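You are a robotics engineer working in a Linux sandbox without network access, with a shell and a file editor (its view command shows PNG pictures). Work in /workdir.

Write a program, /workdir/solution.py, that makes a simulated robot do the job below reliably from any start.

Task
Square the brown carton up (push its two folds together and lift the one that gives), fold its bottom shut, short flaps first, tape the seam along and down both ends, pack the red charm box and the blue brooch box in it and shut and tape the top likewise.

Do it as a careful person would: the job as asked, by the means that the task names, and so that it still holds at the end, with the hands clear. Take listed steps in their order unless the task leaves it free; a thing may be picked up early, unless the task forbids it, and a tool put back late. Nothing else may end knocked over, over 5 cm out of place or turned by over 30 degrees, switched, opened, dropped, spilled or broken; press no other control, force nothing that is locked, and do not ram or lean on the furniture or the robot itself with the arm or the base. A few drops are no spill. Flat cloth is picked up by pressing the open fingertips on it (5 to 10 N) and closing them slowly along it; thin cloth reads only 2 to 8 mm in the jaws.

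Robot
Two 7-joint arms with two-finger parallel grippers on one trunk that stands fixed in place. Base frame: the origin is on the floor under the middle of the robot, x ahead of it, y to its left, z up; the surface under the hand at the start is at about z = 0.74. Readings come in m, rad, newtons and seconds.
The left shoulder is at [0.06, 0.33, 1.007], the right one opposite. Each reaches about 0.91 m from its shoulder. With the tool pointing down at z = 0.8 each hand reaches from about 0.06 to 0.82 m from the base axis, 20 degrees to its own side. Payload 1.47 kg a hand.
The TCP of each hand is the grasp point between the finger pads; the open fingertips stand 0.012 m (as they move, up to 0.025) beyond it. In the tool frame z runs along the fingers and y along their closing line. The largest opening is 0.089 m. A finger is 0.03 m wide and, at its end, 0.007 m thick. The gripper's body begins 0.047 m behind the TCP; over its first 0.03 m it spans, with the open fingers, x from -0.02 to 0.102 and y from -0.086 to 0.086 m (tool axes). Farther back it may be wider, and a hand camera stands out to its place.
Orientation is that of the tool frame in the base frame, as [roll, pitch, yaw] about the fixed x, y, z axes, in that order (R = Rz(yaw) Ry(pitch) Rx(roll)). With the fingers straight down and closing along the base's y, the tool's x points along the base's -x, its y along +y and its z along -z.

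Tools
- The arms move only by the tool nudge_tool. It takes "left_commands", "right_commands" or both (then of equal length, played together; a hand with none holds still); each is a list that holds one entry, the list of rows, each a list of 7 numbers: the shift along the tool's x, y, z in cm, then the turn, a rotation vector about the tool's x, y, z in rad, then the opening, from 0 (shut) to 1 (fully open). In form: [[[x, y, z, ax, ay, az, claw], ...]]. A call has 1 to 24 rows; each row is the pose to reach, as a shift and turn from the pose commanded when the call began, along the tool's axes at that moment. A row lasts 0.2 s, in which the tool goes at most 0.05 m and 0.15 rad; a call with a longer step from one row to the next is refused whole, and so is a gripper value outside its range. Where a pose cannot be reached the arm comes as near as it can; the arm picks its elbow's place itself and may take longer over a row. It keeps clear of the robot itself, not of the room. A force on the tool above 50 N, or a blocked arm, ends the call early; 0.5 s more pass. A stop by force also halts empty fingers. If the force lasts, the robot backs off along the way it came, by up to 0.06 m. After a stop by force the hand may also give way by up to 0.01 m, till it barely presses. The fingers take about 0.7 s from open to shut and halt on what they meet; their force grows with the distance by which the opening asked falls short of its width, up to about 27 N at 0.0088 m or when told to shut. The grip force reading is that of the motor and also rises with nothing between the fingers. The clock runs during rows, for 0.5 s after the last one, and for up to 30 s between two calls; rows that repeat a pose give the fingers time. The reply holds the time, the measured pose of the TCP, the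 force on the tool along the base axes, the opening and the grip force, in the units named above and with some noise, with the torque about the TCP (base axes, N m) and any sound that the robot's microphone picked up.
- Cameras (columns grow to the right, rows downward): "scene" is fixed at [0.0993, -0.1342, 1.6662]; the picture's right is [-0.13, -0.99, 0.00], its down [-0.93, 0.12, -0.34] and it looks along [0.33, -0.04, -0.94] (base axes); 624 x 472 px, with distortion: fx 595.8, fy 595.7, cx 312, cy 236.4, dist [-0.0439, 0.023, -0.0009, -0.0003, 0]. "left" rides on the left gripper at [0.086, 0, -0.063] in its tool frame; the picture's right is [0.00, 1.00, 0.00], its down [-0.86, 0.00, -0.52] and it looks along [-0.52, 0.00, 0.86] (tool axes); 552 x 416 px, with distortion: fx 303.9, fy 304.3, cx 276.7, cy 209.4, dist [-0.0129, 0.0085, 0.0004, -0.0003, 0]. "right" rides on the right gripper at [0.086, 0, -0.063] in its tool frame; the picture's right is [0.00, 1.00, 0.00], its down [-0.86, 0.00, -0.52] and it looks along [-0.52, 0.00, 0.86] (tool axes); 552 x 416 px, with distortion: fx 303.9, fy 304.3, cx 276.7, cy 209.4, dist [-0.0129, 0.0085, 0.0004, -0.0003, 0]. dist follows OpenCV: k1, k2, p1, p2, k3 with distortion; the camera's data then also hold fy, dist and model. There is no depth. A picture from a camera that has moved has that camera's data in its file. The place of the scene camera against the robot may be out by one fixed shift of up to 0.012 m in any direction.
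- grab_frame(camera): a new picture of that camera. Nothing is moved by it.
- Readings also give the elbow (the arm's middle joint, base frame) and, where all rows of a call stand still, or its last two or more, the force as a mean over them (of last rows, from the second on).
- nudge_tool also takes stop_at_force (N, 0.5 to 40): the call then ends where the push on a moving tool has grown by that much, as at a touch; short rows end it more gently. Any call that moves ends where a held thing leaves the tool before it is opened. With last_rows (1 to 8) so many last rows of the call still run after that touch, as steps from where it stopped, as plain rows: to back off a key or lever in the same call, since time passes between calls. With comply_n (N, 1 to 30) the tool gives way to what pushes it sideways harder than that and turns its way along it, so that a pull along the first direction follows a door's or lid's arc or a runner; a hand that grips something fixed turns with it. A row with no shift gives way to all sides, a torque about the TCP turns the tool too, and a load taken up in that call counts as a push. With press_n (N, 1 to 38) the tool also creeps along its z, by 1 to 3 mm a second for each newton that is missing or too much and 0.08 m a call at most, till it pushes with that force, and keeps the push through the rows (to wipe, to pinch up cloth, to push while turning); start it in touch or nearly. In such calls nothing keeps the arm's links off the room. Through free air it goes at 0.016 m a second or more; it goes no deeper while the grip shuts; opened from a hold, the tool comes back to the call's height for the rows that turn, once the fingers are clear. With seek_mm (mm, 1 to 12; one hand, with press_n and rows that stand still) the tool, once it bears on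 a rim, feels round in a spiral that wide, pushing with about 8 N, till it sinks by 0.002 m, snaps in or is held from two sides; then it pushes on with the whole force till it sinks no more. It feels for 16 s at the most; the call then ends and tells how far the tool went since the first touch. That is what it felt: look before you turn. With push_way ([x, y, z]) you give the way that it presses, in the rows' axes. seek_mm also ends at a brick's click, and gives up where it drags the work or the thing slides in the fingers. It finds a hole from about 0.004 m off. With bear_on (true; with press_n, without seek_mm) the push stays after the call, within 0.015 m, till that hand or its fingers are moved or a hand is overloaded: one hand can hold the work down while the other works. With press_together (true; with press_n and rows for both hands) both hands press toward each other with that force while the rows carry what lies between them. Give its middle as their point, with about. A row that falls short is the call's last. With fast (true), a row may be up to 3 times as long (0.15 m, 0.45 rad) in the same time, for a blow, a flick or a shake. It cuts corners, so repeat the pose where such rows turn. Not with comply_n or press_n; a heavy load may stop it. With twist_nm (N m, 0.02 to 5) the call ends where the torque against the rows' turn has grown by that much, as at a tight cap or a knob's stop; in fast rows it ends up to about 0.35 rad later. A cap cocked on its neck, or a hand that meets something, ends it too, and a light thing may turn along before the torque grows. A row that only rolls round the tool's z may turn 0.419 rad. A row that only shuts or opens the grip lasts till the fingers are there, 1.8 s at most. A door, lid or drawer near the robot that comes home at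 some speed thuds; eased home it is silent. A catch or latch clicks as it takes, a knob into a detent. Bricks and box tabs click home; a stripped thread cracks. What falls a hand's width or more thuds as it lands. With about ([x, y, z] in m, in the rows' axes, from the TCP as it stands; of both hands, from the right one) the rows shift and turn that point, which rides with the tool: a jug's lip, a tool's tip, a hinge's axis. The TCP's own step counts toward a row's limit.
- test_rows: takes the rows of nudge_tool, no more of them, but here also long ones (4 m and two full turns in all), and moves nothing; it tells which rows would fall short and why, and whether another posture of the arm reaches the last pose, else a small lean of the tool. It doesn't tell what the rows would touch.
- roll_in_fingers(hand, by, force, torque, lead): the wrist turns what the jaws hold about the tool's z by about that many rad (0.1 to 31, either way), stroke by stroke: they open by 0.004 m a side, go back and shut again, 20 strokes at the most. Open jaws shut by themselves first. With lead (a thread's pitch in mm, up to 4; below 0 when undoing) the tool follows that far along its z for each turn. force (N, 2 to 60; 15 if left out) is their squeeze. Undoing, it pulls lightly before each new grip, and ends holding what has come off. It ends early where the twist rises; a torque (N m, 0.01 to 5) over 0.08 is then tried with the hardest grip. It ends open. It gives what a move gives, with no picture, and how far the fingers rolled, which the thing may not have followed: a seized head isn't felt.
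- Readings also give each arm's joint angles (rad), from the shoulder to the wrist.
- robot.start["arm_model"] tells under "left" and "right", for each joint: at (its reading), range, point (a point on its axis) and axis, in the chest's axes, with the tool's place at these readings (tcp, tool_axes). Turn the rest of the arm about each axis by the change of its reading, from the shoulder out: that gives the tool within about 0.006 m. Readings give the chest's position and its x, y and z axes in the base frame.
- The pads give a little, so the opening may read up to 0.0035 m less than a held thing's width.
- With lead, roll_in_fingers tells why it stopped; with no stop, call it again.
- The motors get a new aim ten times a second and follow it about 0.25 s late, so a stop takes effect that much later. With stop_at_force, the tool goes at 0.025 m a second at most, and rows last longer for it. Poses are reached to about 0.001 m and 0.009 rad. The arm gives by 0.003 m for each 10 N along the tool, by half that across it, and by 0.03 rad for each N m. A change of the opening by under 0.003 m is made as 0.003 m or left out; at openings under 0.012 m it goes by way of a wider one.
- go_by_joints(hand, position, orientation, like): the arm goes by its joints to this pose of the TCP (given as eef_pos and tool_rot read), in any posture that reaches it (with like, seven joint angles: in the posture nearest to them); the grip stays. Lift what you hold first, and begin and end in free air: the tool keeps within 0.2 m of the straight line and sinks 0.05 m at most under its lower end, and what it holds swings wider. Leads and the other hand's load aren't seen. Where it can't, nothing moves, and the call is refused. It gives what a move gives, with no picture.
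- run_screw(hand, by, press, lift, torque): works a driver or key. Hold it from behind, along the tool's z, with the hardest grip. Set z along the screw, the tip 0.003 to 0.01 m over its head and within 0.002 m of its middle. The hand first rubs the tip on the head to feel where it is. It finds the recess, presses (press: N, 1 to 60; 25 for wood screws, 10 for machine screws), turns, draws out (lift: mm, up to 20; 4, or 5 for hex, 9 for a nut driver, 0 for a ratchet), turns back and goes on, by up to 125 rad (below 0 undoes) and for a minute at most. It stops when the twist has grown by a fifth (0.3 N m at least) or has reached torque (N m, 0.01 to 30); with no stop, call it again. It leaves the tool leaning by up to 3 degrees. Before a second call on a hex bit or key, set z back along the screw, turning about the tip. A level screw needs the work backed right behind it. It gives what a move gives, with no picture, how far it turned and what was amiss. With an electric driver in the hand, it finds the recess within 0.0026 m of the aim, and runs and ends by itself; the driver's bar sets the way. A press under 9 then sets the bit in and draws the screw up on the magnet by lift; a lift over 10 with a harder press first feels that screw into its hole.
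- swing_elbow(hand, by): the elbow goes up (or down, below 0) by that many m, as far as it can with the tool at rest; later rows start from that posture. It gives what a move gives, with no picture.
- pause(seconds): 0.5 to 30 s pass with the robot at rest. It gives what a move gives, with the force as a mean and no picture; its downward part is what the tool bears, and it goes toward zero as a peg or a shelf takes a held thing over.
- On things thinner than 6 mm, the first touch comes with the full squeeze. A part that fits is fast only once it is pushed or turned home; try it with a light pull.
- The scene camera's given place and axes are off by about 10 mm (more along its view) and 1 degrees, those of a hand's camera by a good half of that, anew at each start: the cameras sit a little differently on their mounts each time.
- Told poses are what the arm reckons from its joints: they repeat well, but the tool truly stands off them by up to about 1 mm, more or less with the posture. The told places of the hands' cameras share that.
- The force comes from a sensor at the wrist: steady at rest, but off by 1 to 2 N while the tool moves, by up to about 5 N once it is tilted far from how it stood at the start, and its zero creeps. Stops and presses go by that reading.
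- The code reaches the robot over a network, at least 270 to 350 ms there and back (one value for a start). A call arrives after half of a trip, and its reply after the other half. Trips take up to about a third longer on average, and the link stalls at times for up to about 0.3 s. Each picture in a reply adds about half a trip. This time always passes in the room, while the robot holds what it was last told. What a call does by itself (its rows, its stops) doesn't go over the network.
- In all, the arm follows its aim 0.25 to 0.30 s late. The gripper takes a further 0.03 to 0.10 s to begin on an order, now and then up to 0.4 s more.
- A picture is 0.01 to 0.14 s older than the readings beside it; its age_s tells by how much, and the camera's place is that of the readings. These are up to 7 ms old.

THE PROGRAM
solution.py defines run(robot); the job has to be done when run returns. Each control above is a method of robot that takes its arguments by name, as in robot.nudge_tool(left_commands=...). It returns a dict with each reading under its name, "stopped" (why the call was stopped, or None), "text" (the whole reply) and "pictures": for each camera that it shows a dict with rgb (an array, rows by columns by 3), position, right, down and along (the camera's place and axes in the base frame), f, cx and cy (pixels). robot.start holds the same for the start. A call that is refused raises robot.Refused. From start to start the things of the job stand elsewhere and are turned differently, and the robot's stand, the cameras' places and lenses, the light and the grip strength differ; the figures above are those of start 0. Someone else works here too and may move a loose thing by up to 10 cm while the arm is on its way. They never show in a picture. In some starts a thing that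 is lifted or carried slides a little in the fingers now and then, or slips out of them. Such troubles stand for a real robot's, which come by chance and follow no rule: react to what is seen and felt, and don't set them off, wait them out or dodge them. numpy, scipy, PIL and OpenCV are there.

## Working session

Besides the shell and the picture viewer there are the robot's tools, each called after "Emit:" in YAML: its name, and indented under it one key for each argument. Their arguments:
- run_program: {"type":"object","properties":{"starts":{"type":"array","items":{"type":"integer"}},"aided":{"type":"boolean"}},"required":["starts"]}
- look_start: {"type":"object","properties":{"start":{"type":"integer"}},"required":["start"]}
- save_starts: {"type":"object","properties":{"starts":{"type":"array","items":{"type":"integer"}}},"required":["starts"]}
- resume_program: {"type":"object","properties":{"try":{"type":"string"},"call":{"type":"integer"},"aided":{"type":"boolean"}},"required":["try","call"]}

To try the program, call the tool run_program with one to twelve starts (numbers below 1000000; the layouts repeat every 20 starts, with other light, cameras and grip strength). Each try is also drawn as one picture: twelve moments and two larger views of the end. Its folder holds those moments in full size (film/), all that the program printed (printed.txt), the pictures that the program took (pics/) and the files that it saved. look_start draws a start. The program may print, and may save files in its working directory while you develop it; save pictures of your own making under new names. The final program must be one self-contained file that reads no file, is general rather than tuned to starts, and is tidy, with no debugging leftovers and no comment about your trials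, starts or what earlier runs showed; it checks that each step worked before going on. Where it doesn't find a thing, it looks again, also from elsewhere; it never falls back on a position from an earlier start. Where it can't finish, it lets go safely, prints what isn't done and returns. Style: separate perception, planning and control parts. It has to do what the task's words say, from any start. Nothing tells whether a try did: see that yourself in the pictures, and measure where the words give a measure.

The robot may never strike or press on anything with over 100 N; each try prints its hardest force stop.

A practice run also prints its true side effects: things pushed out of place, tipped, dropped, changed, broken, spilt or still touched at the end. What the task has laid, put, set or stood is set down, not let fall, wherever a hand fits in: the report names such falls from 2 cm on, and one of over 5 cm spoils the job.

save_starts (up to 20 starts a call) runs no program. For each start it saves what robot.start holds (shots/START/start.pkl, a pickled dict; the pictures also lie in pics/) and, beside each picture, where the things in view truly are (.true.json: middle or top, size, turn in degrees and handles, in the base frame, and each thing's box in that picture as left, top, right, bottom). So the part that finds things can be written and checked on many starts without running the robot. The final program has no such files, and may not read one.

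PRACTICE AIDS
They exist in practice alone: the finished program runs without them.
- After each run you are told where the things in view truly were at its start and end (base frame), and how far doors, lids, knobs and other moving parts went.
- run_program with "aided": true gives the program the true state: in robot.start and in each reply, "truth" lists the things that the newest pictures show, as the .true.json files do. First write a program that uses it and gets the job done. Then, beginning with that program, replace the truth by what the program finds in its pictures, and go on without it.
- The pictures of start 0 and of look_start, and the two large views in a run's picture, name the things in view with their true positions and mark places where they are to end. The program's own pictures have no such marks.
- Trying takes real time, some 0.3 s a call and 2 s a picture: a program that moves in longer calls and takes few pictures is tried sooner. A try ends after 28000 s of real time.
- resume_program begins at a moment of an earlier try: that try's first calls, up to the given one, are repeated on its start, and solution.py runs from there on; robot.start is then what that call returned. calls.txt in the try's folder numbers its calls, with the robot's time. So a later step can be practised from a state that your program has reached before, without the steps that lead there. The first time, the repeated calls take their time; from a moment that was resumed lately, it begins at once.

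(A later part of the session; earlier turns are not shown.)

Emit:
run_program:
  starts: [62,63,67,69,71,73,74,75,76,77,78,79]

```text
start 62: the program ran to its end; ended at 1183 s after 652 calls; force stops 0; side effects: none; picture: runs/071_start62/film.png
truly, at the start (base frame, m): brown carton middle [0.363, -0.117, 0.742], turned -71.0 degrees; red charm box middle [0.615, 0.036, 0.755], turned 85.0 degrees; brown carton inside top [0.321, -0.131, 0.818], turned -71.0 degrees; blue brooch box middle [0.484, 0.072, 0.757], turned -131.0 degrees; carton leaflet middle [0.713, -0.245, 0.873], turned -94.0 degrees; brown carton back top flap middle [0.496, -0.23, 0.751], turned to 0.0 degrees (shut 90.0, open 0.0); brown carton back wall middle [0.412, -0.259, 0.751], turned to 178.0 degrees (shut 90.0, open 0.0); brown carton back bottom flap middle [0.327, -0.287, 0.751], turned to 0.0 degrees (shut 90.0, open 0.0); red tape gun middle [0.389, -0.503, 0.769], turned -1.0 degrees; brown carton front top flap middle [0.447, -0.088, 0.742], turned to 0.0 degrees (shut 90.0, open 0.0); brown carton left top flap middle [0.434, -0.061, 0.748], turned to 0.0 degrees (shut 90.0, open 0.0); brown carton left wall middle [0.354, -0.088, 0.748], turned to 2.0 degrees (shut 90.0, open 0.0); brown carton left bottom flap middle [0.273, -0.116, 0.748], turned to 0.0 degrees (shut 90.0, open 0.0); brown carton front bottom flap middle [0.279, -0.145, 0.742], turned to 0.0 degrees (shut 90.0, open 0.0)
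truly, at the end (base frame, m): brown carton middle [0.311, -0.069, 0.792], turned 48.0 degrees; brown carton right top flap middle [0.418, -0.068, 0.839], turned to 90.0 degrees (shut 90.0, open 0.0); brown carton front top flap middle [0.34, -0.095, 0.843], turned to 90.2 degrees (shut 90.0, open 0.0); red tape gun middle [0.383, -0.503, 0.769], turned 2.0 degrees; brown carton back top flap middle [0.401, -0.141, 0.843], turned to 90.3 degrees (shut 90.0, open 0.0); brown carton right wall middle [0.442, -0.038, 0.792], turned to 87.4 degrees (shut 90.0, open 0.0); brown carton left top flap middle [0.323, -0.168, 0.839], turned to 90.0 degrees (shut 90.0, open 0.0)
truly, parts that move: brown carton back top flap turns from 90 (shut) to 0 (open) degrees: 0 at the start, -2.4 to 90.3 on the way, 90.3 at the end; brown carton back wall turns from 90 (shut) to 0 (open) degrees: 178 at the start, 45 to 178 on the way, 92.6 at the end; brown carton back bottom flap turns from 90 (shut) to 0 (open) degrees: 0 at the start, -2.3 to 90.7 on the way, 90.1 at the end; brown carton front top flap turns from 90 (shut) to 0 (open) degrees: 0 at the start, 0 to 90.7 on the way, 90.2 at the end; brown carton left top flap turns from 90 (shut) to 0 (open) degrees: 0 at the start, 0 to 128.3 on the way, 90 at the end; brown carton left wall turns from 90 (shut) to 0 (open) degrees: 2 at the start, 2 to 135 on the way, 87.4 at the end; brown carton left bottom flap turns from 90 (shut) to 0 (open) degrees: 0 at the start, 0 to 129 on the way, 89.9 at the end; brown carton front bottom flap turns from 90 (shut) to 0 (open) degrees: 0 at the start, -0.1 to 90.3 on the way, 90.1 at the end

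start 63: the program ran to its end; ended at 1128 s after 634 calls; force stops 0; side effects: none; picture: runs/071_start63/film.png
truly, at the start (base frame, m): brown carton middle [0.545, -0.128, 0.742], turned -96.0 degrees; red charm box middle [0.623, 0.004, 0.755], turned -94.0 degrees; brown carton inside top [0.501, -0.124, 0.818], turned -96.0 degrees; blue brooch box middle [0.608, 0.129, 0.757], turned 67.0 degrees; brown carton back bottom flap middle [0.442, -0.269, 0.751], turned to 0.0 degrees (shut 90.0, open 0.0); brown carton back wall middle [0.53, -0.277, 0.751], turned to 178.0 degrees (shut 90.0, open 0.0); brown carton front bottom flap middle [0.457, -0.119, 0.742], turned to 0.0 degrees (shut 90.0, open 0.0); brown carton back top flap middle [0.619, -0.286, 0.751], turned to 0.0 degrees (shut 90.0, open 0.0); brown carton left bottom flap middle [0.463, -0.09, 0.748], turned to 0.0 degrees (shut 90.0, open 0.0); brown carton left wall middle [0.548, -0.098, 0.748], turned to 2.0 degrees (shut 90.0, open 0.0); brown carton front top flap middle [0.633, -0.137, 0.742], turned to 0.0 degrees (shut 90.0, open 0.0); brown carton left top flap middle [0.632, -0.106, 0.748], turned to 0.0 degrees (shut 90.0, open 0.0); red tape gun middle [0.543, -0.492, 0.769], turned -1.0 degrees; carton leaflet middle [0.875, -0.236, 0.873], turned -96.0 degrees
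truly, at the end (base frame, m): brown carton middle [0.578, -0.172, 0.792], turned 159.0 degrees; brown carton right top flap middle [0.538, -0.074, 0.839], turned to 90.0 degrees (shut 90.0, open 0.0); brown carton back top flap middle [0.612, -0.062, 0.843], turned to 90.3 degrees (shut 90.0, open 0.0); brown carton right wall middle [0.502, -0.061, 0.792], turned to 87.4 degrees (shut 90.0, open 0.0)
truly, parts that move: brown carton back bottom flap turns from 90 (shut) to 0 (open) degrees: 0 at the start, -1.2 to 90.7 on the way, 90.1 at the end; brown carton back wall turns from 90 (shut) to 0 (open) degrees: 178 at the start, 45 to 178 on the way, 92.6 at the end; brown carton front bottom flap turns from 90 (shut) to 0 (open) degrees: 0 at the start, -2.3 to 90.3 on the way, 90.1 at the end; brown carton back top flap turns from 90 (shut) to 0 (open) degrees: 0 at the start, -0.6 to 90.3 on the way, 90.3 at the end; brown carton left bottom flap turns from 90 (shut) to 0 (open) degrees: 0 at the start, 0 to 129.4 on the way, 89.7 at the end; brown carton left wall turns from 90 (shut) to 0 (open) degrees: 2 at the start, 2 to 135 on the way, 87.4 at the end; brown carton front top flap turns from 90 (shut) to 0 (open) degrees: 0 at the start, -2.2 to 90.3 on the way, 90.3 at the end; brown carton left top flap turns from 90 (shut) to 0 (open) degrees: 0 at the start, 0 to 128.4 on the way, 90 at the end

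start 67: the program ran to its end; ended at 1174 s after 653 calls; force stops 0; side effects: none; picture: runs/071_start67/film.png
truly, at the start (base frame, m): brown carton middle [0.53, -0.108, 0.742], turned -94.0 degrees; red charm box middle [0.533, 0.141, 0.755], turned 62.0 degrees; brown carton inside top [0.485, -0.104, 0.818], turned -94.0 degrees; blue brooch box middle [0.403, 0.087, 0.757], turned 12.0 degrees; brown carton back bottom flap middle [0.431, -0.251, 0.751], turned to 0.0 degrees (shut 90.0, open 0.0); brown carton left bottom flap middle [0.447, -0.071, 0.748], turned to 0.0 degrees (shut 90.0, open 0.0); brown carton back wall middle [0.519, -0.257, 0.751], turned to 178.0 degrees (shut 90.0, open 0.0); brown carton left wall middle [0.532, -0.078, 0.748], turned to 2.0 degrees (shut 90.0, open 0.0); brown carton front bottom flap middle [0.441, -0.101, 0.742], turned to 0.0 degrees (shut 90.0, open 0.0); brown carton back top flap middle [0.608, -0.264, 0.751], turned to 0.0 degrees (shut 90.0, open 0.0); brown carton left top flap middle [0.617, -0.084, 0.748], turned to 0.0 degrees (shut 90.0, open 0.0); red tape gun middle [0.562, -0.443, 0.769], turned 7.0 degrees; brown carton front top flap middle [0.619, -0.114, 0.742], turned to 0.0 degrees (shut 90.0, open 0.0)
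truly, at the end (base frame, m): brown carton middle [0.435, -0.111, 0.792], turned 32.0 degrees; brown carton left top flap middle [0.419, -0.209, 0.839], turned to 90.0 degrees (shut 90.0, open 0.0)
truly, parts that move: brown carton back bottom flap turns from 90 (shut) to 0 (open) degrees: 0 at the start, -2.3 to 90.3 on the way, 90.1 at the end; brown carton left bottom flap turns from 90 (shut) to 0 (open) degrees: 0 at the start, 0 to 120.1 on the way, 89.9 at the end; brown carton back wall turns from 90 (shut) to 0 (open) degrees: 178 at the start, 45 to 178 on the way, 92.6 at the end; brown carton left wall turns from 90 (shut) to 0 (open) degrees: 2 at the start, 2 to 135 on the way, 87.4 at the end; brown carton front bottom flap turns from 90 (shut) to 0 (open) degrees: 0 at the start, 0 to 90.7 on the way, 90.1 at the end; brown carton back top flap turns from 90 (shut) to 0 (open) degrees: 0 at the start, -1.7 to 90.3 on the way, 90.2 at the end; brown carton left top flap turns from 90 (shut) to 0 (open) degrees: 0 at the start, 0 to 129.3 on the way, 90 at the end; brown carton front top flap turns from 90 (shut) to 0 (open) degrees: 0 at the start, -0.6 to 90.3 on the way, 90.3 at the end

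start 69: the program ran to its end; ended at 1175 s after 664 calls; force stops 0; side effects: none; picture: runs/071_start69/film.png
truly, at the start (base frame, m): brown carton middle [0.436, -0.104, 0.742], turned -100.0 degrees; red charm box middle [0.484, 0.108, 0.755], turned -163.0 degrees; brown carton inside top [0.392, -0.096, 0.818], turned -100.0 degrees; blue brooch box middle [0.372, 0.112, 0.757], turned 60.0 degrees; brown carton back wall middle [0.409, -0.252, 0.751], turned to 178.0 degrees (shut 90.0, open 0.0); brown carton left wall middle [0.441, -0.075, 0.748], turned to 2.0 degrees (shut 90.0, open 0.0); brown carton back top flap middle [0.496, -0.268, 0.751], turned to 0.0 degrees (shut 90.0, open 0.0); brown carton back bottom flap middle [0.321, -0.236, 0.751], turned to 0.0 degrees (shut 90.0, open 0.0); brown carton left bottom flap middle [0.357, -0.06, 0.748], turned to 0.0 degrees (shut 90.0, open 0.0); brown carton front top flap middle [0.523, -0.12, 0.742], turned to 0.0 degrees (shut 90.0, open 0.0); brown carton left top flap middle [0.525, -0.09, 0.748], turned to 0.0 degrees (shut 90.0, open 0.0); brown carton front bottom flap middle [0.348, -0.089, 0.742], turned to 0.0 degrees (shut 90.0, open 0.0); carton leaflet middle [0.764, -0.152, 0.873], turned -83.0 degrees; red tape gun middle [0.502, -0.469, 0.769], turned 12.0 degrees
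truly, at the end (base frame, m): brown carton middle [0.441, -0.087, 0.792], turned 31.0 degrees; brown carton front top flap middle [0.461, -0.12, 0.843], turned to 90.2 degrees (shut 90.0, open 0.0); red tape gun middle [0.497, -0.472, 0.769], turned 15.0 degrees
truly, parts that move: brown carton back wall turns from 90 (shut) to 0 (open) degrees: 178 at the start, 45 to 178 on the way, 92.6 at the end; brown carton left wall turns from 90 (shut) to 0 (open) degrees: 2 at the start, 2 to 135 on the way, 87.4 at the end; brown carton back top flap turns from 90 (shut) to 0 (open) degrees: 0 at the start, -2.4 to 90.3 on the way, 90.2 at the end; brown carton back bottom flap turns from 90 (shut) to 0 (open) degrees: 0 at the start, -2.3 to 90.3 on the way, 90.1 at the end; brown carton left bottom flap turns from 90 (shut) to 0 (open) degrees: 0 at the start, 0 to 135.8 on the way, 89.9 at the end; brown carton front top flap turns from 90 (shut) to 0 (open) degrees: 0 at the start, -1.5 to 90.6 on the way, 90.2 at the end; brown carton left top flap turns from 90 (shut) to 0 (open) degrees: 0 at the start, 0 to 128.6 on the way, 89.9 at the end; brown carton front bottom flap turns from 90 (shut) to 0 (open) degrees: 0 at the start, -0.1 to 90.7 on the way, 90.1 at the end

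start 71: the program ran to its end; ended at 1193 s after 668 calls; force stops 0; side effects: none; picture: runs/071_start71/film.png
truly, at the start (base frame, m): brown carton middle [0.494, 0.012, 0.742], turned -84.0 degrees; red charm box middle [0.572, 0.202, 0.755], turned -132.0 degrees; brown carton inside top [0.45, 0.007, 0.818], turned -84.0 degrees; blue brooch box middle [0.422, 0.249, 0.757], turned -45.0 degrees; brown carton back wall middle [0.51, -0.138, 0.751], turned to 178.0 degrees (shut 90.0, open 0.0); brown carton back top flap middle [0.598, -0.128, 0.751], turned to 0.0 degrees (shut 90.0, open 0.0); brown carton front top flap middle [0.583, 0.021, 0.742], turned to 0.0 degrees (shut 90.0, open 0.0); brown carton back bottom flap middle [0.422, -0.147, 0.751], turned to 0.0 degrees (shut 90.0, open 0.0); brown carton left wall middle [0.491, 0.041, 0.748], turned to 2.0 degrees (shut 90.0, open 0.0); brown carton left top flap middle [0.576, 0.05, 0.748], turned to 0.0 degrees (shut 90.0, open 0.0); brown carton front bottom flap middle [0.406, 0.002, 0.742], turned to 0.0 degrees (shut 90.0, open 0.0); brown carton left bottom flap middle [0.407, 0.033, 0.748], turned to 0.0 degrees (shut 90.0, open 0.0); carton leaflet middle [0.839, -0.028, 0.873], turned -84.0 degrees; red tape gun middle [0.566, -0.346, 0.769], turned 11.0 degrees
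truly, at the end (base frame, m): brown carton middle [0.557, -0.061, 0.792], turned 165.0 degrees; brown carton right top flap middle [0.507, 0.033, 0.839], turned to 90.0 degrees (shut 90.0, open 0.0); brown carton back top flap middle [0.58, 0.052, 0.843], turned to 90.3 degrees (shut 90.0, open 0.0)
truly, parts that move: brown carton back wall turns from 90 (shut) to 0 (open) degrees: 178 at the start, 45 to 178 on the way, 92.6 at the end; brown carton back top flap turns from 90 (shut) to 0 (open) degrees: 0 at the start, -0.9 to 90.3 on the way, 90.3 at the end; brown carton front top flap turns from 90 (shut) to 0 (open) degrees: 0 at the start, -2.4 to 90.6 on the way, 90.3 at the end; brown carton back bottom flap turns from 90 (shut) to 0 (open) degrees: 0 at the start, -0.3 to 90.7 on the way, 90.1 at the end; brown carton left wall turns from 90 (shut) to 0 (open) degrees: 2 at the start, 2 to 135 on the way, 87.4 at the end; brown carton left top flap turns from 90 (shut) to 0 (open) degrees: 0 at the start, 0 to 127.8 on the way, 90 at the end; brown carton front bottom flap turns from 90 (shut) to 0 (open) degrees: 0 at the start, -2.3 to 90.3 on the way, 90.1 at the end; brown carton left bottom flap turns from 90 (shut) to 0 (open) degrees: 0 at the start, 0 to 126.7 on the way, 89.7 at the end
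Could not pack the blue box yet: the left arm did not get through: stopped (left hand): the held thing left the tool; the commanded pose is now the measured one

start 73: the program ran to its end; ended at 1230 s after 681 calls; force stops 0; side effects: none; picture: runs/071_start73/film.png
truly, at the start (base frame, m): brown carton middle [0.456, -0.121, 0.742], turned -80.0 degrees; red charm box middle [0.556, 0.121, 0.755], turned 121.0 degrees; brown carton inside top [0.412, -0.129, 0.818], turned -80.0 degrees; blue brooch box middle [0.359, 0.096, 0.757], turned 169.0 degrees; brown carton back bottom flap middle [0.395, -0.285, 0.751], turned to 0.0 degrees (shut 90.0, open 0.0); brown carton back wall middle [0.482, -0.269, 0.751], turned to 178.0 degrees (shut 90.0, open 0.0); brown carton front bottom flap middle [0.368, -0.137, 0.742], turned to 0.0 degrees (shut 90.0, open 0.0); brown carton left bottom flap middle [0.367, -0.107, 0.748], turned to 0.0 degrees (shut 90.0, open 0.0); brown carton left wall middle [0.45, -0.092, 0.748], turned to 2.0 degrees (shut 90.0, open 0.0); brown carton left top flap middle [0.534, -0.077, 0.748], turned to 0.0 degrees (shut 90.0, open 0.0); brown carton back top flap middle [0.57, -0.253, 0.751], turned to 0.0 degrees (shut 90.0, open 0.0); brown carton front top flap middle [0.543, -0.106, 0.742], turned to 0.0 degrees (shut 90.0, open 0.0); red tape gun middle [0.468, -0.461, 0.769], turned 3.0 degrees; carton leaflet middle [0.752, -0.096, 0.873], turned -88.0 degrees
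truly, at the end (base frame, m): brown carton middle [0.421, -0.205, 0.792], turned 19.0 degrees; brown carton left top flap middle [0.384, -0.297, 0.839], turned to 89.9 degrees (shut 90.0, open 0.0); brown carton back top flap middle [0.465, -0.312, 0.843], turned to 90.2 degrees (shut 90.0, open 0.0); brown carton front top flap middle [0.434, -0.241, 0.843], turned to 90.1 degrees (shut 90.0, open 0.0); brown carton back wall middle [0.477, -0.348, 0.792], turned to 92.6 degrees (shut 90.0, open 0.0); brown carton left wall middle [0.348, -0.311, 0.792], turned to 87.4 degrees (shut 90.0, open 0.0); red tape gun middle [0.463, -0.456, 0.769], turned 6.0 degrees; brown carton right top flap middle [0.515, -0.255, 0.839], turned to 89.9 degrees (shut 90.0, open 0.0)
truly, parts that move: brown carton back bottom flap turns from 90 (shut) to 0 (open) degrees: 0 at the start, -0.8 to 90.3 on the way, 90 at the end; brown carton back wall turns from 90 (shut) to 0 (open) degrees: 178 at the start, 45 to 178 on the way, 92.6 at the end; brown carton front bottom flap turns from 90 (shut) to 0 (open) degrees: 0 at the start, -2.4 to 90.7 on the way, 90.2 at the end; brown carton left bottom flap turns from 90 (shut) to 0 (open) degrees: 0 at the start, 0 to 120.3 on the way, 89.9 at the end; brown carton left wall turns from 90 (shut) to 0 (open) degrees: 2 at the start, 2 to 135 on the way, 87.4 at the end; brown carton left top flap turns from 90 (shut) to 0 (open) degrees: 0 at the start, 0 to 129.2 on the way, 89.9 at the end; brown carton back top flap turns from 90 (shut) to 0 (open) degrees: 0 at the start, -2.3 to 90.3 on the way, 90.2 at the end; brown carton front top flap turns from 90 (shut) to 0 (open) degrees: 0 at the start, -1.1 to 90.1 on the way, 90.1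 at the end

start 74: the program ran to its end; ended at 1164 s after 636 calls; force stops 0; side effects: none; picture: runs/071_start74/film.png
truly, at the start (base frame, m): brown carton middle [0.512, -0.006, 0.742], turned -107.0 degrees; red charm box middle [0.601, 0.223, 0.755], turned -121.0 degrees; brown carton inside top [0.469, 0.007, 0.818], turned -107.0 degrees; blue brooch box middle [0.453, 0.224, 0.757], turned 80.0 degrees; brown carton back bottom flap middle [0.383, -0.124, 0.751], turned to 0.0 degrees (shut 90.0, open 0.0); brown carton back wall middle [0.468, -0.15, 0.751], turned to 178.0 degrees (shut 90.0, open 0.0); brown carton front bottom flap middle [0.427, 0.019, 0.742], turned to 0.0 degrees (shut 90.0, open 0.0); brown carton left bottom flap middle [0.44, 0.047, 0.748], turned to 0.0 degrees (shut 90.0, open 0.0); brown carton left wall middle [0.521, 0.022, 0.748], turned to 2.0 degrees (shut 90.0, open 0.0); brown carton back top flap middle [0.553, -0.176, 0.751], turned to 0.0 degrees (shut 90.0, open 0.0); brown carton front top flap middle [0.597, -0.032, 0.742], turned to 0.0 degrees (shut 90.0, open 0.0); brown carton left top flap middle [0.602, -0.002, 0.748], turned to 0.0 degrees (shut 90.0, open 0.0); red tape gun middle [0.529, -0.354, 0.769], turned 7.0 degrees
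truly, at the end (base frame, m): brown carton middle [0.533, 0.099, 0.792], turned -10.0 degrees; brown carton left top flap middle [0.455, 0.037, 0.839], turned to 90.0 degrees (shut 90.0, open 0.0); brown carton front top flap middle [0.526, 0.062, 0.843], turned to 90.3 degrees (shut 90.0, open 0.0); brown carton left wall middle [0.418, 0.042, 0.792], turned to 87.4 degrees (shut 90.0, open 0.0); red tape gun middle [0.524, -0.354, 0.769], turned 8.0 degrees
truly, parts that move: brown carton back bottom flap turns from 90 (shut) to 0 (open) degrees: 0 at the start, -0.1 to 90.3 on the way, 90.1 at the end; brown carton back wall turns from 90 (shut) to 0 (open) degrees: 178 at the start, 45 to 178 on the way, 92.6 at the end; brown carton front bottom flap turns from 90 (shut) to 0 (open) degrees: 0 at the start, -2.3 to 90.7 on the way, 90.1 at the end; brown carton left bottom flap turns from 90 (shut) to 0 (open) degrees: 0 at the start, 0 to 125 on the way, 89.9 at the end; brown carton left wall turns from 90 (shut) to 0 (open) degrees: 2 at the start, 2 to 135 on the way, 87.4 at the end; brown carton back top flap turns from 90 (shut) to 0 (open) degrees: 0 at the start, -2.3 to 90.7 on the way, 90.3 at the end; brown carton front top flap turns from 90 (shut) to 0 (open) degrees: 0 at the start, -0.8 to 90.3 on the way, 90.3 at the end; brown carton left top flap turns from 90 (shut) to 0 (open) degrees: 0 at the start, 0 to 126.1 on the way, 90 at the end

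start 75: the program ran to its end; ended at 1270 s after 666 calls; force stops 0; side effects: none; picture: runs/071_start75/film.png
truly, at the start (base frame, m): brown carton middle [0.447, -0.182, 0.742], turned -95.0 degrees; red charm box middle [0.649, 0.037, 0.755], turned -127.0 degrees; brown carton inside top [0.403, -0.179, 0.818], turned -95.0 degrees; blue brooch box middle [0.405, 0.05, 0.757], turned 0.0 degrees; brown carton back bottom flap middle [0.346, -0.324, 0.751], turned to 0.0 degrees (shut 90.0, open 0.0); brown carton back wall middle [0.435, -0.332, 0.751], turned to 178.0 degrees (shut 90.0, open 0.0); brown carton front bottom flap middle [0.359, -0.175, 0.742], turned to 0.0 degrees (shut 90.0, open 0.0); brown carton left bottom flap middle [0.365, -0.145, 0.748], turned to 0.0 degrees (shut 90.0, open 0.0); brown carton left wall middle [0.45, -0.152, 0.748], turned to 2.0 degrees (shut 90.0, open 0.0); brown carton back top flap middle [0.523, -0.339, 0.751], turned to 0.0 degrees (shut 90.0, open 0.0); brown carton left top flap middle [0.535, -0.16, 0.748], turned to 0.0 degrees (shut 90.0, open 0.0); brown carton front top flap middle [0.536, -0.19, 0.742], turned to 0.0 degrees (shut 90.0, open 0.0); red tape gun middle [0.463, -0.548, 0.769], turned 4.0 degrees; carton leaflet middle [0.757, -0.269, 0.873], turned -91.0 degrees
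truly, at the end (base frame, m): brown carton middle [0.356, -0.115, 0.792], turned 43.0 degrees; brown carton front top flap middle [0.382, -0.143, 0.843], turned to 90.3 degrees (shut 90.0, open 0.0); brown carton right top flap middle [0.462, -0.124, 0.839], turned to 90.0 degrees (shut 90.0, open 0.0); red tape gun middle [0.455, -0.552, 0.769], turned 9.0 degrees; brown carton back top flap middle [0.439, -0.196, 0.843], turned to 90.3 degrees (shut 90.0, open 0.0); brown carton right wall middle [0.489, -0.097, 0.792], turned to 87.6 degrees (shut 90.0, open 0.0); brown carton left top flap middle [0.359, -0.215, 0.839], turned to 90.0 degrees (shut 90.0, open 0.0)
truly, parts that move: brown carton back bottom flap turns from 90 (shut) to 0 (open) degrees: 0 at the start, -2.2 to 90.3 on the way, 90.1 at the end; brown carton back wall turns from 90 (shut) to 0 (open) degrees: 178 at the start, 45 to 178 on the way, 92.4 at the end; brown carton front bottom flap turns from 90 (shut) to 0 (open) degrees: 0 at the start, -1 to 90.7 on the way, 90.1 at the end; brown carton left bottom flap turns from 90 (shut) to 0 (open) degrees: 0 at the start, 0 to 127 on the way, 89.8 at the end; brown carton left wall turns from 90 (shut) to 0 (open) degrees: 2 at the start, 2 to 135 on the way, 87.6 at the end; brown carton back top flap turns from 90 (shut) to 0 (open) degrees: 0 at the start, -2.2 to 90.3 on the way, 90.3 at the end; brown carton left top flap turns from 90 (shut) to 0 (open) degrees: 0 at the start, 0 to 129.6 on the way, 90 at the end; brown carton front top flap turns from 90 (shut) to 0 (open) degrees: 0 at the start, -0.7 to 90.3 on the way, 90.3 at the end

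start 76: the program ran to its end; ended at 1273 s after 698 calls; force stops 0; side effects: none; picture: runs/071_start76/film.png
truly, at the start (base frame, m): brown carton middle [0.481, -0.127, 0.742], turned -79.0 degrees; red charm box middle [0.568, 0.12, 0.755], turned -103.0 degrees; brown carton inside top [0.438, -0.136, 0.818], turned -79.0 degrees; blue brooch box middle [0.411, 0.075, 0.757], turned -149.0 degrees; brown carton back wall middle [0.511, -0.274, 0.751], turned to 178.0 degrees (shut 90.0, open 0.0); brown carton back bottom flap middle [0.424, -0.292, 0.751], turned to 0.0 degrees (shut 90.0, open 0.0); brown carton back top flap middle [0.598, -0.257, 0.751], turned to 0.0 degrees (shut 90.0, open 0.0); red tape gun middle [0.533, -0.453, 0.769], turned 5.0 degrees; brown carton left wall middle [0.475, -0.098, 0.748], turned to 2.0 degrees (shut 90.0, open 0.0); brown carton front bottom flap middle [0.394, -0.145, 0.742], turned to 0.0 degrees (shut 90.0, open 0.0); brown carton front top flap middle [0.568, -0.11, 0.742], turned to 0.0 degrees (shut 90.0, open 0.0); brown carton left bottom flap middle [0.392, -0.115, 0.748], turned to 0.0 degrees (shut 90.0, open 0.0); brown carton left top flap middle [0.559, -0.081, 0.748], turned to 0.0 degrees (shut 90.0, open 0.0); carton leaflet middle [0.827, -0.097, 0.873], turned -87.0 degrees
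truly, at the end (base frame, m): brown carton middle [0.447, -0.178, 0.792], turned 20.0 degrees; brown carton left top flap middle [0.412, -0.272, 0.839], turned to 90.0 degrees (shut 90.0, open 0.0); brown carton back top flap middle [0.493, -0.284, 0.843], turned to 90.3 degrees (shut 90.0, open 0.0); brown carton left wall middle [0.376, -0.287, 0.792], turned to 87.4 degrees (shut 90.0, open 0.0); brown carton front top flap middle [0.46, -0.214, 0.843], turned to 90.3 degrees (shut 90.0, open 0.0); brown carton back wall middle [0.506, -0.32, 0.792], turned to 92.6 degrees (shut 90.0, open 0.0)
truly, parts that move: brown carton back wall turns from 90 (shut) to 0 (open) degrees: 178 at the start, 45 to 178 on the way, 92.6 at the end; brown carton back bottom flap turns from 90 (shut) to 0 (open) degrees: 0 at the start, -2.9 to 90.3 on the way, 90 at the end; brown carton back top flap turns from 90 (shut) to 0 (open) degrees: 0 at the start, -2.3 to 90.3 on the way, 90.3 at the end; brown carton left wall turns from 90 (shut) to 0 (open) degrees: 2 at the start, 2 to 135 on the way, 87.4 at the end; brown carton front bottom flap turns from 90 (shut) to 0 (open) degrees: 0 at the start, -0.2 to 90.7 on the way, 90.1 at the end; brown carton front top flap turns from 90 (shut) to 0 (open) degrees: 0 at the start, -0.2 to 90.3 on the way, 90.3 at the end; brown carton left bottom flap turns from 90 (shut) to 0 (open) degrees: 0 at the start, 0 to 127.1 on the way, 89.8 at the end; brown carton left top flap turns from 90 (shut) to 0 (open) degrees: 0 at the start, 0 to 128.2 on the way, 90 at the end
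Could not put the tape gun back yet: the hand lost what it held
Could not pack the blue box yet: stopped in row 5 (right hand): the held thing left the tool; the commanded pose is now the measured one

start 77: the program ran to its end; ended at 1201 s after 665 calls; force stops 0; side effects: none; picture: runs/071_start77/film.png
truly, at the start (base frame, m): brown carton middle [0.419, -0.039, 0.742], turned -88.0 degrees; red charm box middle [0.576, 0.195, 0.755], turned -24.0 degrees; brown carton inside top [0.374, -0.041, 0.818], turned -88.0 degrees; blue brooch box middle [0.42, 0.144, 0.757], turned 123.0 degrees; brown carton back top flap middle [0.512, -0.187, 0.751], turned to 0.0 degrees (shut 90.0, open 0.0); red tape gun middle [0.503, -0.403, 0.769], turned 0.0 degrees; brown carton back wall middle [0.423, -0.189, 0.751], turned to 178.0 degrees (shut 90.0, open 0.0); carton leaflet middle [0.8, -0.066, 0.873], turned -93.0 degrees; brown carton front top flap middle [0.507, -0.037, 0.742], turned to 0.0 degrees (shut 90.0, open 0.0); brown carton back bottom flap middle [0.334, -0.192, 0.751], turned to 0.0 degrees (shut 90.0, open 0.0); brown carton left top flap middle [0.503, -0.007, 0.748], turned to 0.0 degrees (shut 90.0, open 0.0); brown carton left wall middle [0.418, -0.009, 0.748], turned to 2.0 degrees (shut 90.0, open 0.0); brown carton left bottom flap middle [0.333, -0.012, 0.748], turned to 0.0 degrees (shut 90.0, open 0.0); brown carton front bottom flap middle [0.33, -0.042, 0.742], turned to 0.0 degrees (shut 90.0, open 0.0)
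truly, at the end (base frame, m): brown carton middle [0.437, -0.108, 0.792], turned 32.0 degrees; brown carton left top flap middle [0.421, -0.207, 0.839], turned to 90.0 degrees (shut 90.0, open 0.0); brown carton back top flap middle [0.503, -0.203, 0.843], turned to 90.3 degrees (shut 90.0, open 0.0); red tape gun middle [0.499, -0.406, 0.769], turned 2.0 degrees; brown carton left wall middle [0.39, -0.228, 0.792], turned to 87.8 degrees (shut 90.0, open 0.0)
truly, parts that move: brown carton back top flap turns from 90 (shut) to 0 (open) degrees: 0 at the start, -2.3 to 90.3 on the way, 90.3 at the end; brown carton back wall turns from 90 (shut) to 0 (open) degrees: 178 at the start, 45 to 178 on the way, 92.2 at the end; brown carton front top flap turns from 90 (shut) to 0 (open) degrees: 0 at the start, -0.8 to 90.7 on the way, 90.3 at the end; brown carton back bottom flap turns from 90 (shut) to 0 (open) degrees: 0 at the start, -0.4 to 90.3 on the way, 90 at the end; brown carton left top flap turns from 90 (shut) to 0 (open) degrees: 0 at the start, 0 to 128.7 on the way, 90 at the end; brown carton left wall turns from 90 (shut) to 0 (open) degrees: 2 at the start, 2 to 135 on the way, 87.8 at the end; brown carton left bottom flap turns from 90 (shut) to 0 (open) degrees: 0 at the start, 0 to 127.7 on the way, 89.9 at the end; brown carton front bottom flap turns from 90 (shut) to 0 (open) degrees: 0 at the start, -2.2 to 90.7 on the way, 90.1 at the end

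start 78: the program ran to its end; ended at 1209 s after 656 calls; force stops 0; side effects: none; picture: runs/071_start78/film.png
truly, at the start (base frame, m): brown carton middle [0.56, -0.093, 0.742], turned -97.0 degrees; red charm box middle [0.704, 0.07, 0.755], turned 66.0 degrees; brown carton inside top [0.516, -0.088, 0.818], turned -97.0 degrees; blue brooch box middle [0.557, 0.104, 0.757], turned -14.0 degrees; brown carton back wall middle [0.542, -0.242, 0.751], turned to 178.0 degrees (shut 90.0, open 0.0); red tape gun middle [0.55, -0.457, 0.769], turned -2.0 degrees; brown carton back top flap middle [0.63, -0.252, 0.751], turned to 0.0 degrees (shut 90.0, open 0.0); brown carton back bottom flap middle [0.454, -0.231, 0.751], turned to 0.0 degrees (shut 90.0, open 0.0); brown carton front top flap middle [0.648, -0.104, 0.742], turned to 0.0 degrees (shut 90.0, open 0.0); brown carton front bottom flap middle [0.472, -0.082, 0.742], turned to 0.0 degrees (shut 90.0, open 0.0); brown carton left wall middle [0.564, -0.063, 0.748], turned to 2.0 degrees (shut 90.0, open 0.0); brown carton left bottom flap middle [0.479, -0.053, 0.748], turned to 0.0 degrees (shut 90.0, open 0.0); brown carton left top flap middle [0.648, -0.073, 0.748], turned to 0.0 degrees (shut 90.0, open 0.0); carton leaflet middle [0.887, -0.208, 0.873], turned -97.0 degrees
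truly, at the end (base frame, m): brown carton middle [0.547, -0.254, 0.792], turned -153.0 degrees; brown carton right top flap middle [0.447, -0.218, 0.839], turned to 90.0 degrees (shut 90.0, open 0.0)
truly, parts that move: brown carton back wall turns from 90 (shut) to 0 (open) degrees: 178 at the start, 45 to 178 on the way, 92.6 at the end; brown carton back top flap turns from 90 (shut) to 0 (open) degrees: 0 at the start, 0 to 90.3 on the way, 90.3 at the end; brown carton back bottom flap turns from 90 (shut) to 0 (open) degrees: 0 at the start, -2.4 to 90.3 on the way, 90.1 at the end; brown carton front top flap turns from 90 (shut) to 0 (open) degrees: 0 at the start, -2.2 to 90.3 on the way, 90.2 at the end; brown carton front bottom flap turns from 90 (shut) to 0 (open) degrees: 0 at the start, -1.3 to 90.7 on the way, 90 at the end; brown carton left wall turns from 90 (shut) to 0 (open) degrees: 2 at the start, 2 to 135 on the way, 87.4 at the end; brown carton left bottom flap turns from 90 (shut) to 0 (open) degrees: 0 at the start, 0 to 126.4 on the way, 89.7 at the end; brown carton left top flap turns from 90 (shut) to 0 (open) degrees: 0 at the start, 0 to 127.6 on the way, 90 at the end

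start 79: the program ran to its end; ended at 238 s after 142 calls; force stops 1, the hardest at 68 N; side effects: none; picture: runs/071_start79/film.png
truly, at the start (base frame, m): brown carton middle [0.44, -0.206, 0.742], turned -83.0 degrees; red charm box middle [0.503, 0.003, 0.755], turned 86.0 degrees; brown carton inside top [0.395, -0.211, 0.818], turned -83.0 degrees; blue brooch box middle [0.375, 0.026, 0.757], turned 56.0 degrees; brown carton back wall middle [0.458, -0.354, 0.751], turned to 178.0 degrees (shut 90.0, open 0.0); red tape gun middle [0.446, -0.53, 0.769], turned -1.0 degrees; brown carton back top flap middle [0.546, -0.343, 0.751], turned to 0.0 degrees (shut 90.0, open 0.0); brown carton back bottom flap middle [0.37, -0.365, 0.751], turned to 0.0 degrees (shut 90.0, open 0.0); brown carton front top flap middle [0.528, -0.195, 0.742], turned to 0.0 degrees (shut 90.0, open 0.0); brown carton left wall middle [0.436, -0.176, 0.748], turned to 2.0 degrees (shut 90.0, open 0.0); brown carton front bottom flap middle [0.351, -0.216, 0.742], turned to 0.0 degrees (shut 90.0, open 0.0); brown carton left top flap middle [0.52, -0.165, 0.748], turned to 0.0 degrees (shut 90.0, open 0.0); brown carton left bottom flap middle [0.352, -0.186, 0.748], turned to 0.0 degrees (shut 90.0, open 0.0); carton leaflet middle [0.767, -0.267, 0.873], turned -98.0 degrees
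truly, at the end (base frame, m): brown carton middle [0.434, -0.143, 0.742], turned -103.0 degrees; red charm box middle [0.503, 0.003, 0.755], turned 86.0 degrees; brown carton inside top [0.391, -0.133, 0.818], turned -103.0 degrees; blue brooch box middle [0.375, 0.027, 0.757], turned 56.0 degrees; red tape gun middle [0.446, -0.53, 0.769], turned -1.0 degrees; brown carton left bottom flap middle [0.36, -0.085, 0.782], turned to 0.4 degrees (shut 90.0, open 0.0); brown carton left wall middle [0.443, -0.103, 0.783], turned to 29.7 degrees (shut 90.0, open 0.0)
truly, parts that move: brown carton back wall turns from 90 (shut) to 0 (open) degrees: 178 at the start, 92 to 178 on the way, 150.3 at the end; brown carton back top flap turns from 90 (shut) to 0 (open) degrees: 0 at the start, 0 to 0.5 on the way, 0.5 at the end; brown carton back bottom flap turns from 90 (shut) to 0 (open) degrees: 0 at the start, 0 to 0.1 on the way, 0.1 at the end; brown carton front top flap turns from 90 (shut) to 0 (open) degrees: 0 at the start, 0 to 0.3 on the way, 0.3 at the end; brown carton left wall turns from 90 (shut) to 0 (open) degrees: 2 at the start, 2 to 88 on the way, 29.7 at the end; brown carton front bottom flap turns from 90 (shut) to 0 (open) degrees: 0 at the start, 0 to 0.1 on the way, 0.1 at the end; brown carton left top flap turns from 90 (shut) to 0 (open) degrees: 0 at the start, 0 to 0 on the way, -0 at the end; brown carton left bottom flap turns from 90 (shut) to 0 (open) degrees: 0 at the start, 0 to 0.4 on the way, 0.4 at the end
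Could not square the carton up yet: stopped in row 16 (left hand): the force on the tool passed its limit at 68 N (the readings are from after the stop); the commanded pose is now the measured one
Could not square the carton up yet: the hands have no room at the carton
Could not square the carton up yet: the hands have no room at the carton
Could not square the carton up yet: the hands have no room at the carton
Could not square the carton up yet: the hands have no room at the carton
Not done: square the carton up; turn its bottom up; fold the bottom's short flaps; fold the bottom's long flaps; take the tape gun; tape the bottom; put the tape gun back; turn its top up; set it ready for packing; pack the red box; pack the blue box; fold the top's short flaps; fold the top's long flaps; take the tape gun; tape the top; put the tape gun back
```

```bash
cd /workdir/runs/071_start79 && ls; ls film | head -20; ls pics | grep png | tr '\n' ' '; cut -c1-170 calls.txt | sed -n 55,112p
```

```text
calls.txt
film
film.png
pics
printed.txt
solution.py
00_0s.png
01_23s.png
02_41s.png
03_65s.png
04_82s.png
05_121s.png
06_137s.png
07_159s.png
08_178s.png
09_214s.png
10_231s.png
11_238s.png
000_left.png 000_right.png 000_scene.png 019_left.png 024_left.png 031_left.png 036_left.png 042_right.png 050_right.png 055_right.png 060_right.png 063_scene.png 064_left.png 065_right.png 075_scene.png 076_left.png 077_right.png 081_scene.png 082_left.png 083_right.png 101_scene.png 102_left.png 103_right.png 110_scene.png 111_left.png 112_right.png 119_scene.png 120_left.png 121_right.png 128_scene.png 129_left.png 130_right.png 133_scene.png 134_left.png 135_right.png 153_scene.png 154_left.png 155_right.png 156_scene.png 157_left.png 158_right.png 159_scene.png 160_left.png 161_right.png 162_scene.png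 163_left.png 164_right.png 165_scene.png 166_left.png 167_right.png 55 106.0 s go_by_joints
56 107.7 s nudge_tool
57 109.5 s go_by_joints
58 111.3 s go_by_joints
59 113.1 s go_by_joints
60 113.6 s grab_frame
61 114.0 s grab_frame
62 114.6 s grab_frame
63 116.9 s nudge_tool
64 121.3 s nudge_tool
65 121.7 s grab_frame
66 122.2 s grab_frame
67 122.8 s grab_frame
68 124.8 s pause
69 126.4 s nudge_tool
70 127.5 s nudge_tool
71 128.6 s nudge_tool
72 129.7 s nudge_tool
73 131.1 s pause
74 132.8 s nudge_tool
75 133.9 s nudge_tool
76 137.3 s nudge_tool
77 139.4 s nudge_tool
78 141.4 s go_by_joints
79 143.2 s nudge_tool
80 145.3 s go_by_joints
81 147.0 s nudge_tool
82 147.3 s grab_frame
83 147.8 s grab_frame
84 148.4 s grab_frame
85 150.8 s nudge_tool
86 152.8 s go_by_joints
87 154.8 s go_by_joints
88 156.3 s nudge_tool
89 158.3 s go_by_joints
90 158.7 s grab_frame
91 159.2 s grab_frame
92 159.7 s grab_frame
93 162.1 s go_by_joints
94 164.0 s go_by_joints
95 165.7 s nudge_tool
96 167.7 s go_by_joints
97 169.2 s nudge_tool
98 169.5 s grab_frame
99 170.1 s grab_frame
100 170.6 s grab_frame
101 172.8 s nudge_tool
102 174.7 s go_by_joints
103 176.9 s go_by_joints
104 178.5 s nudge_tool
105 180.4 s go_by_joints
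106 180.8 s grab_frame
107 181.3 s grab_frame
108 181.8 s grab_frame
109 183.3 s nudge_tool
110 187.4 s nudge_tool
111 187.8 s grab_frame
112 188.3 s grab_frame
```

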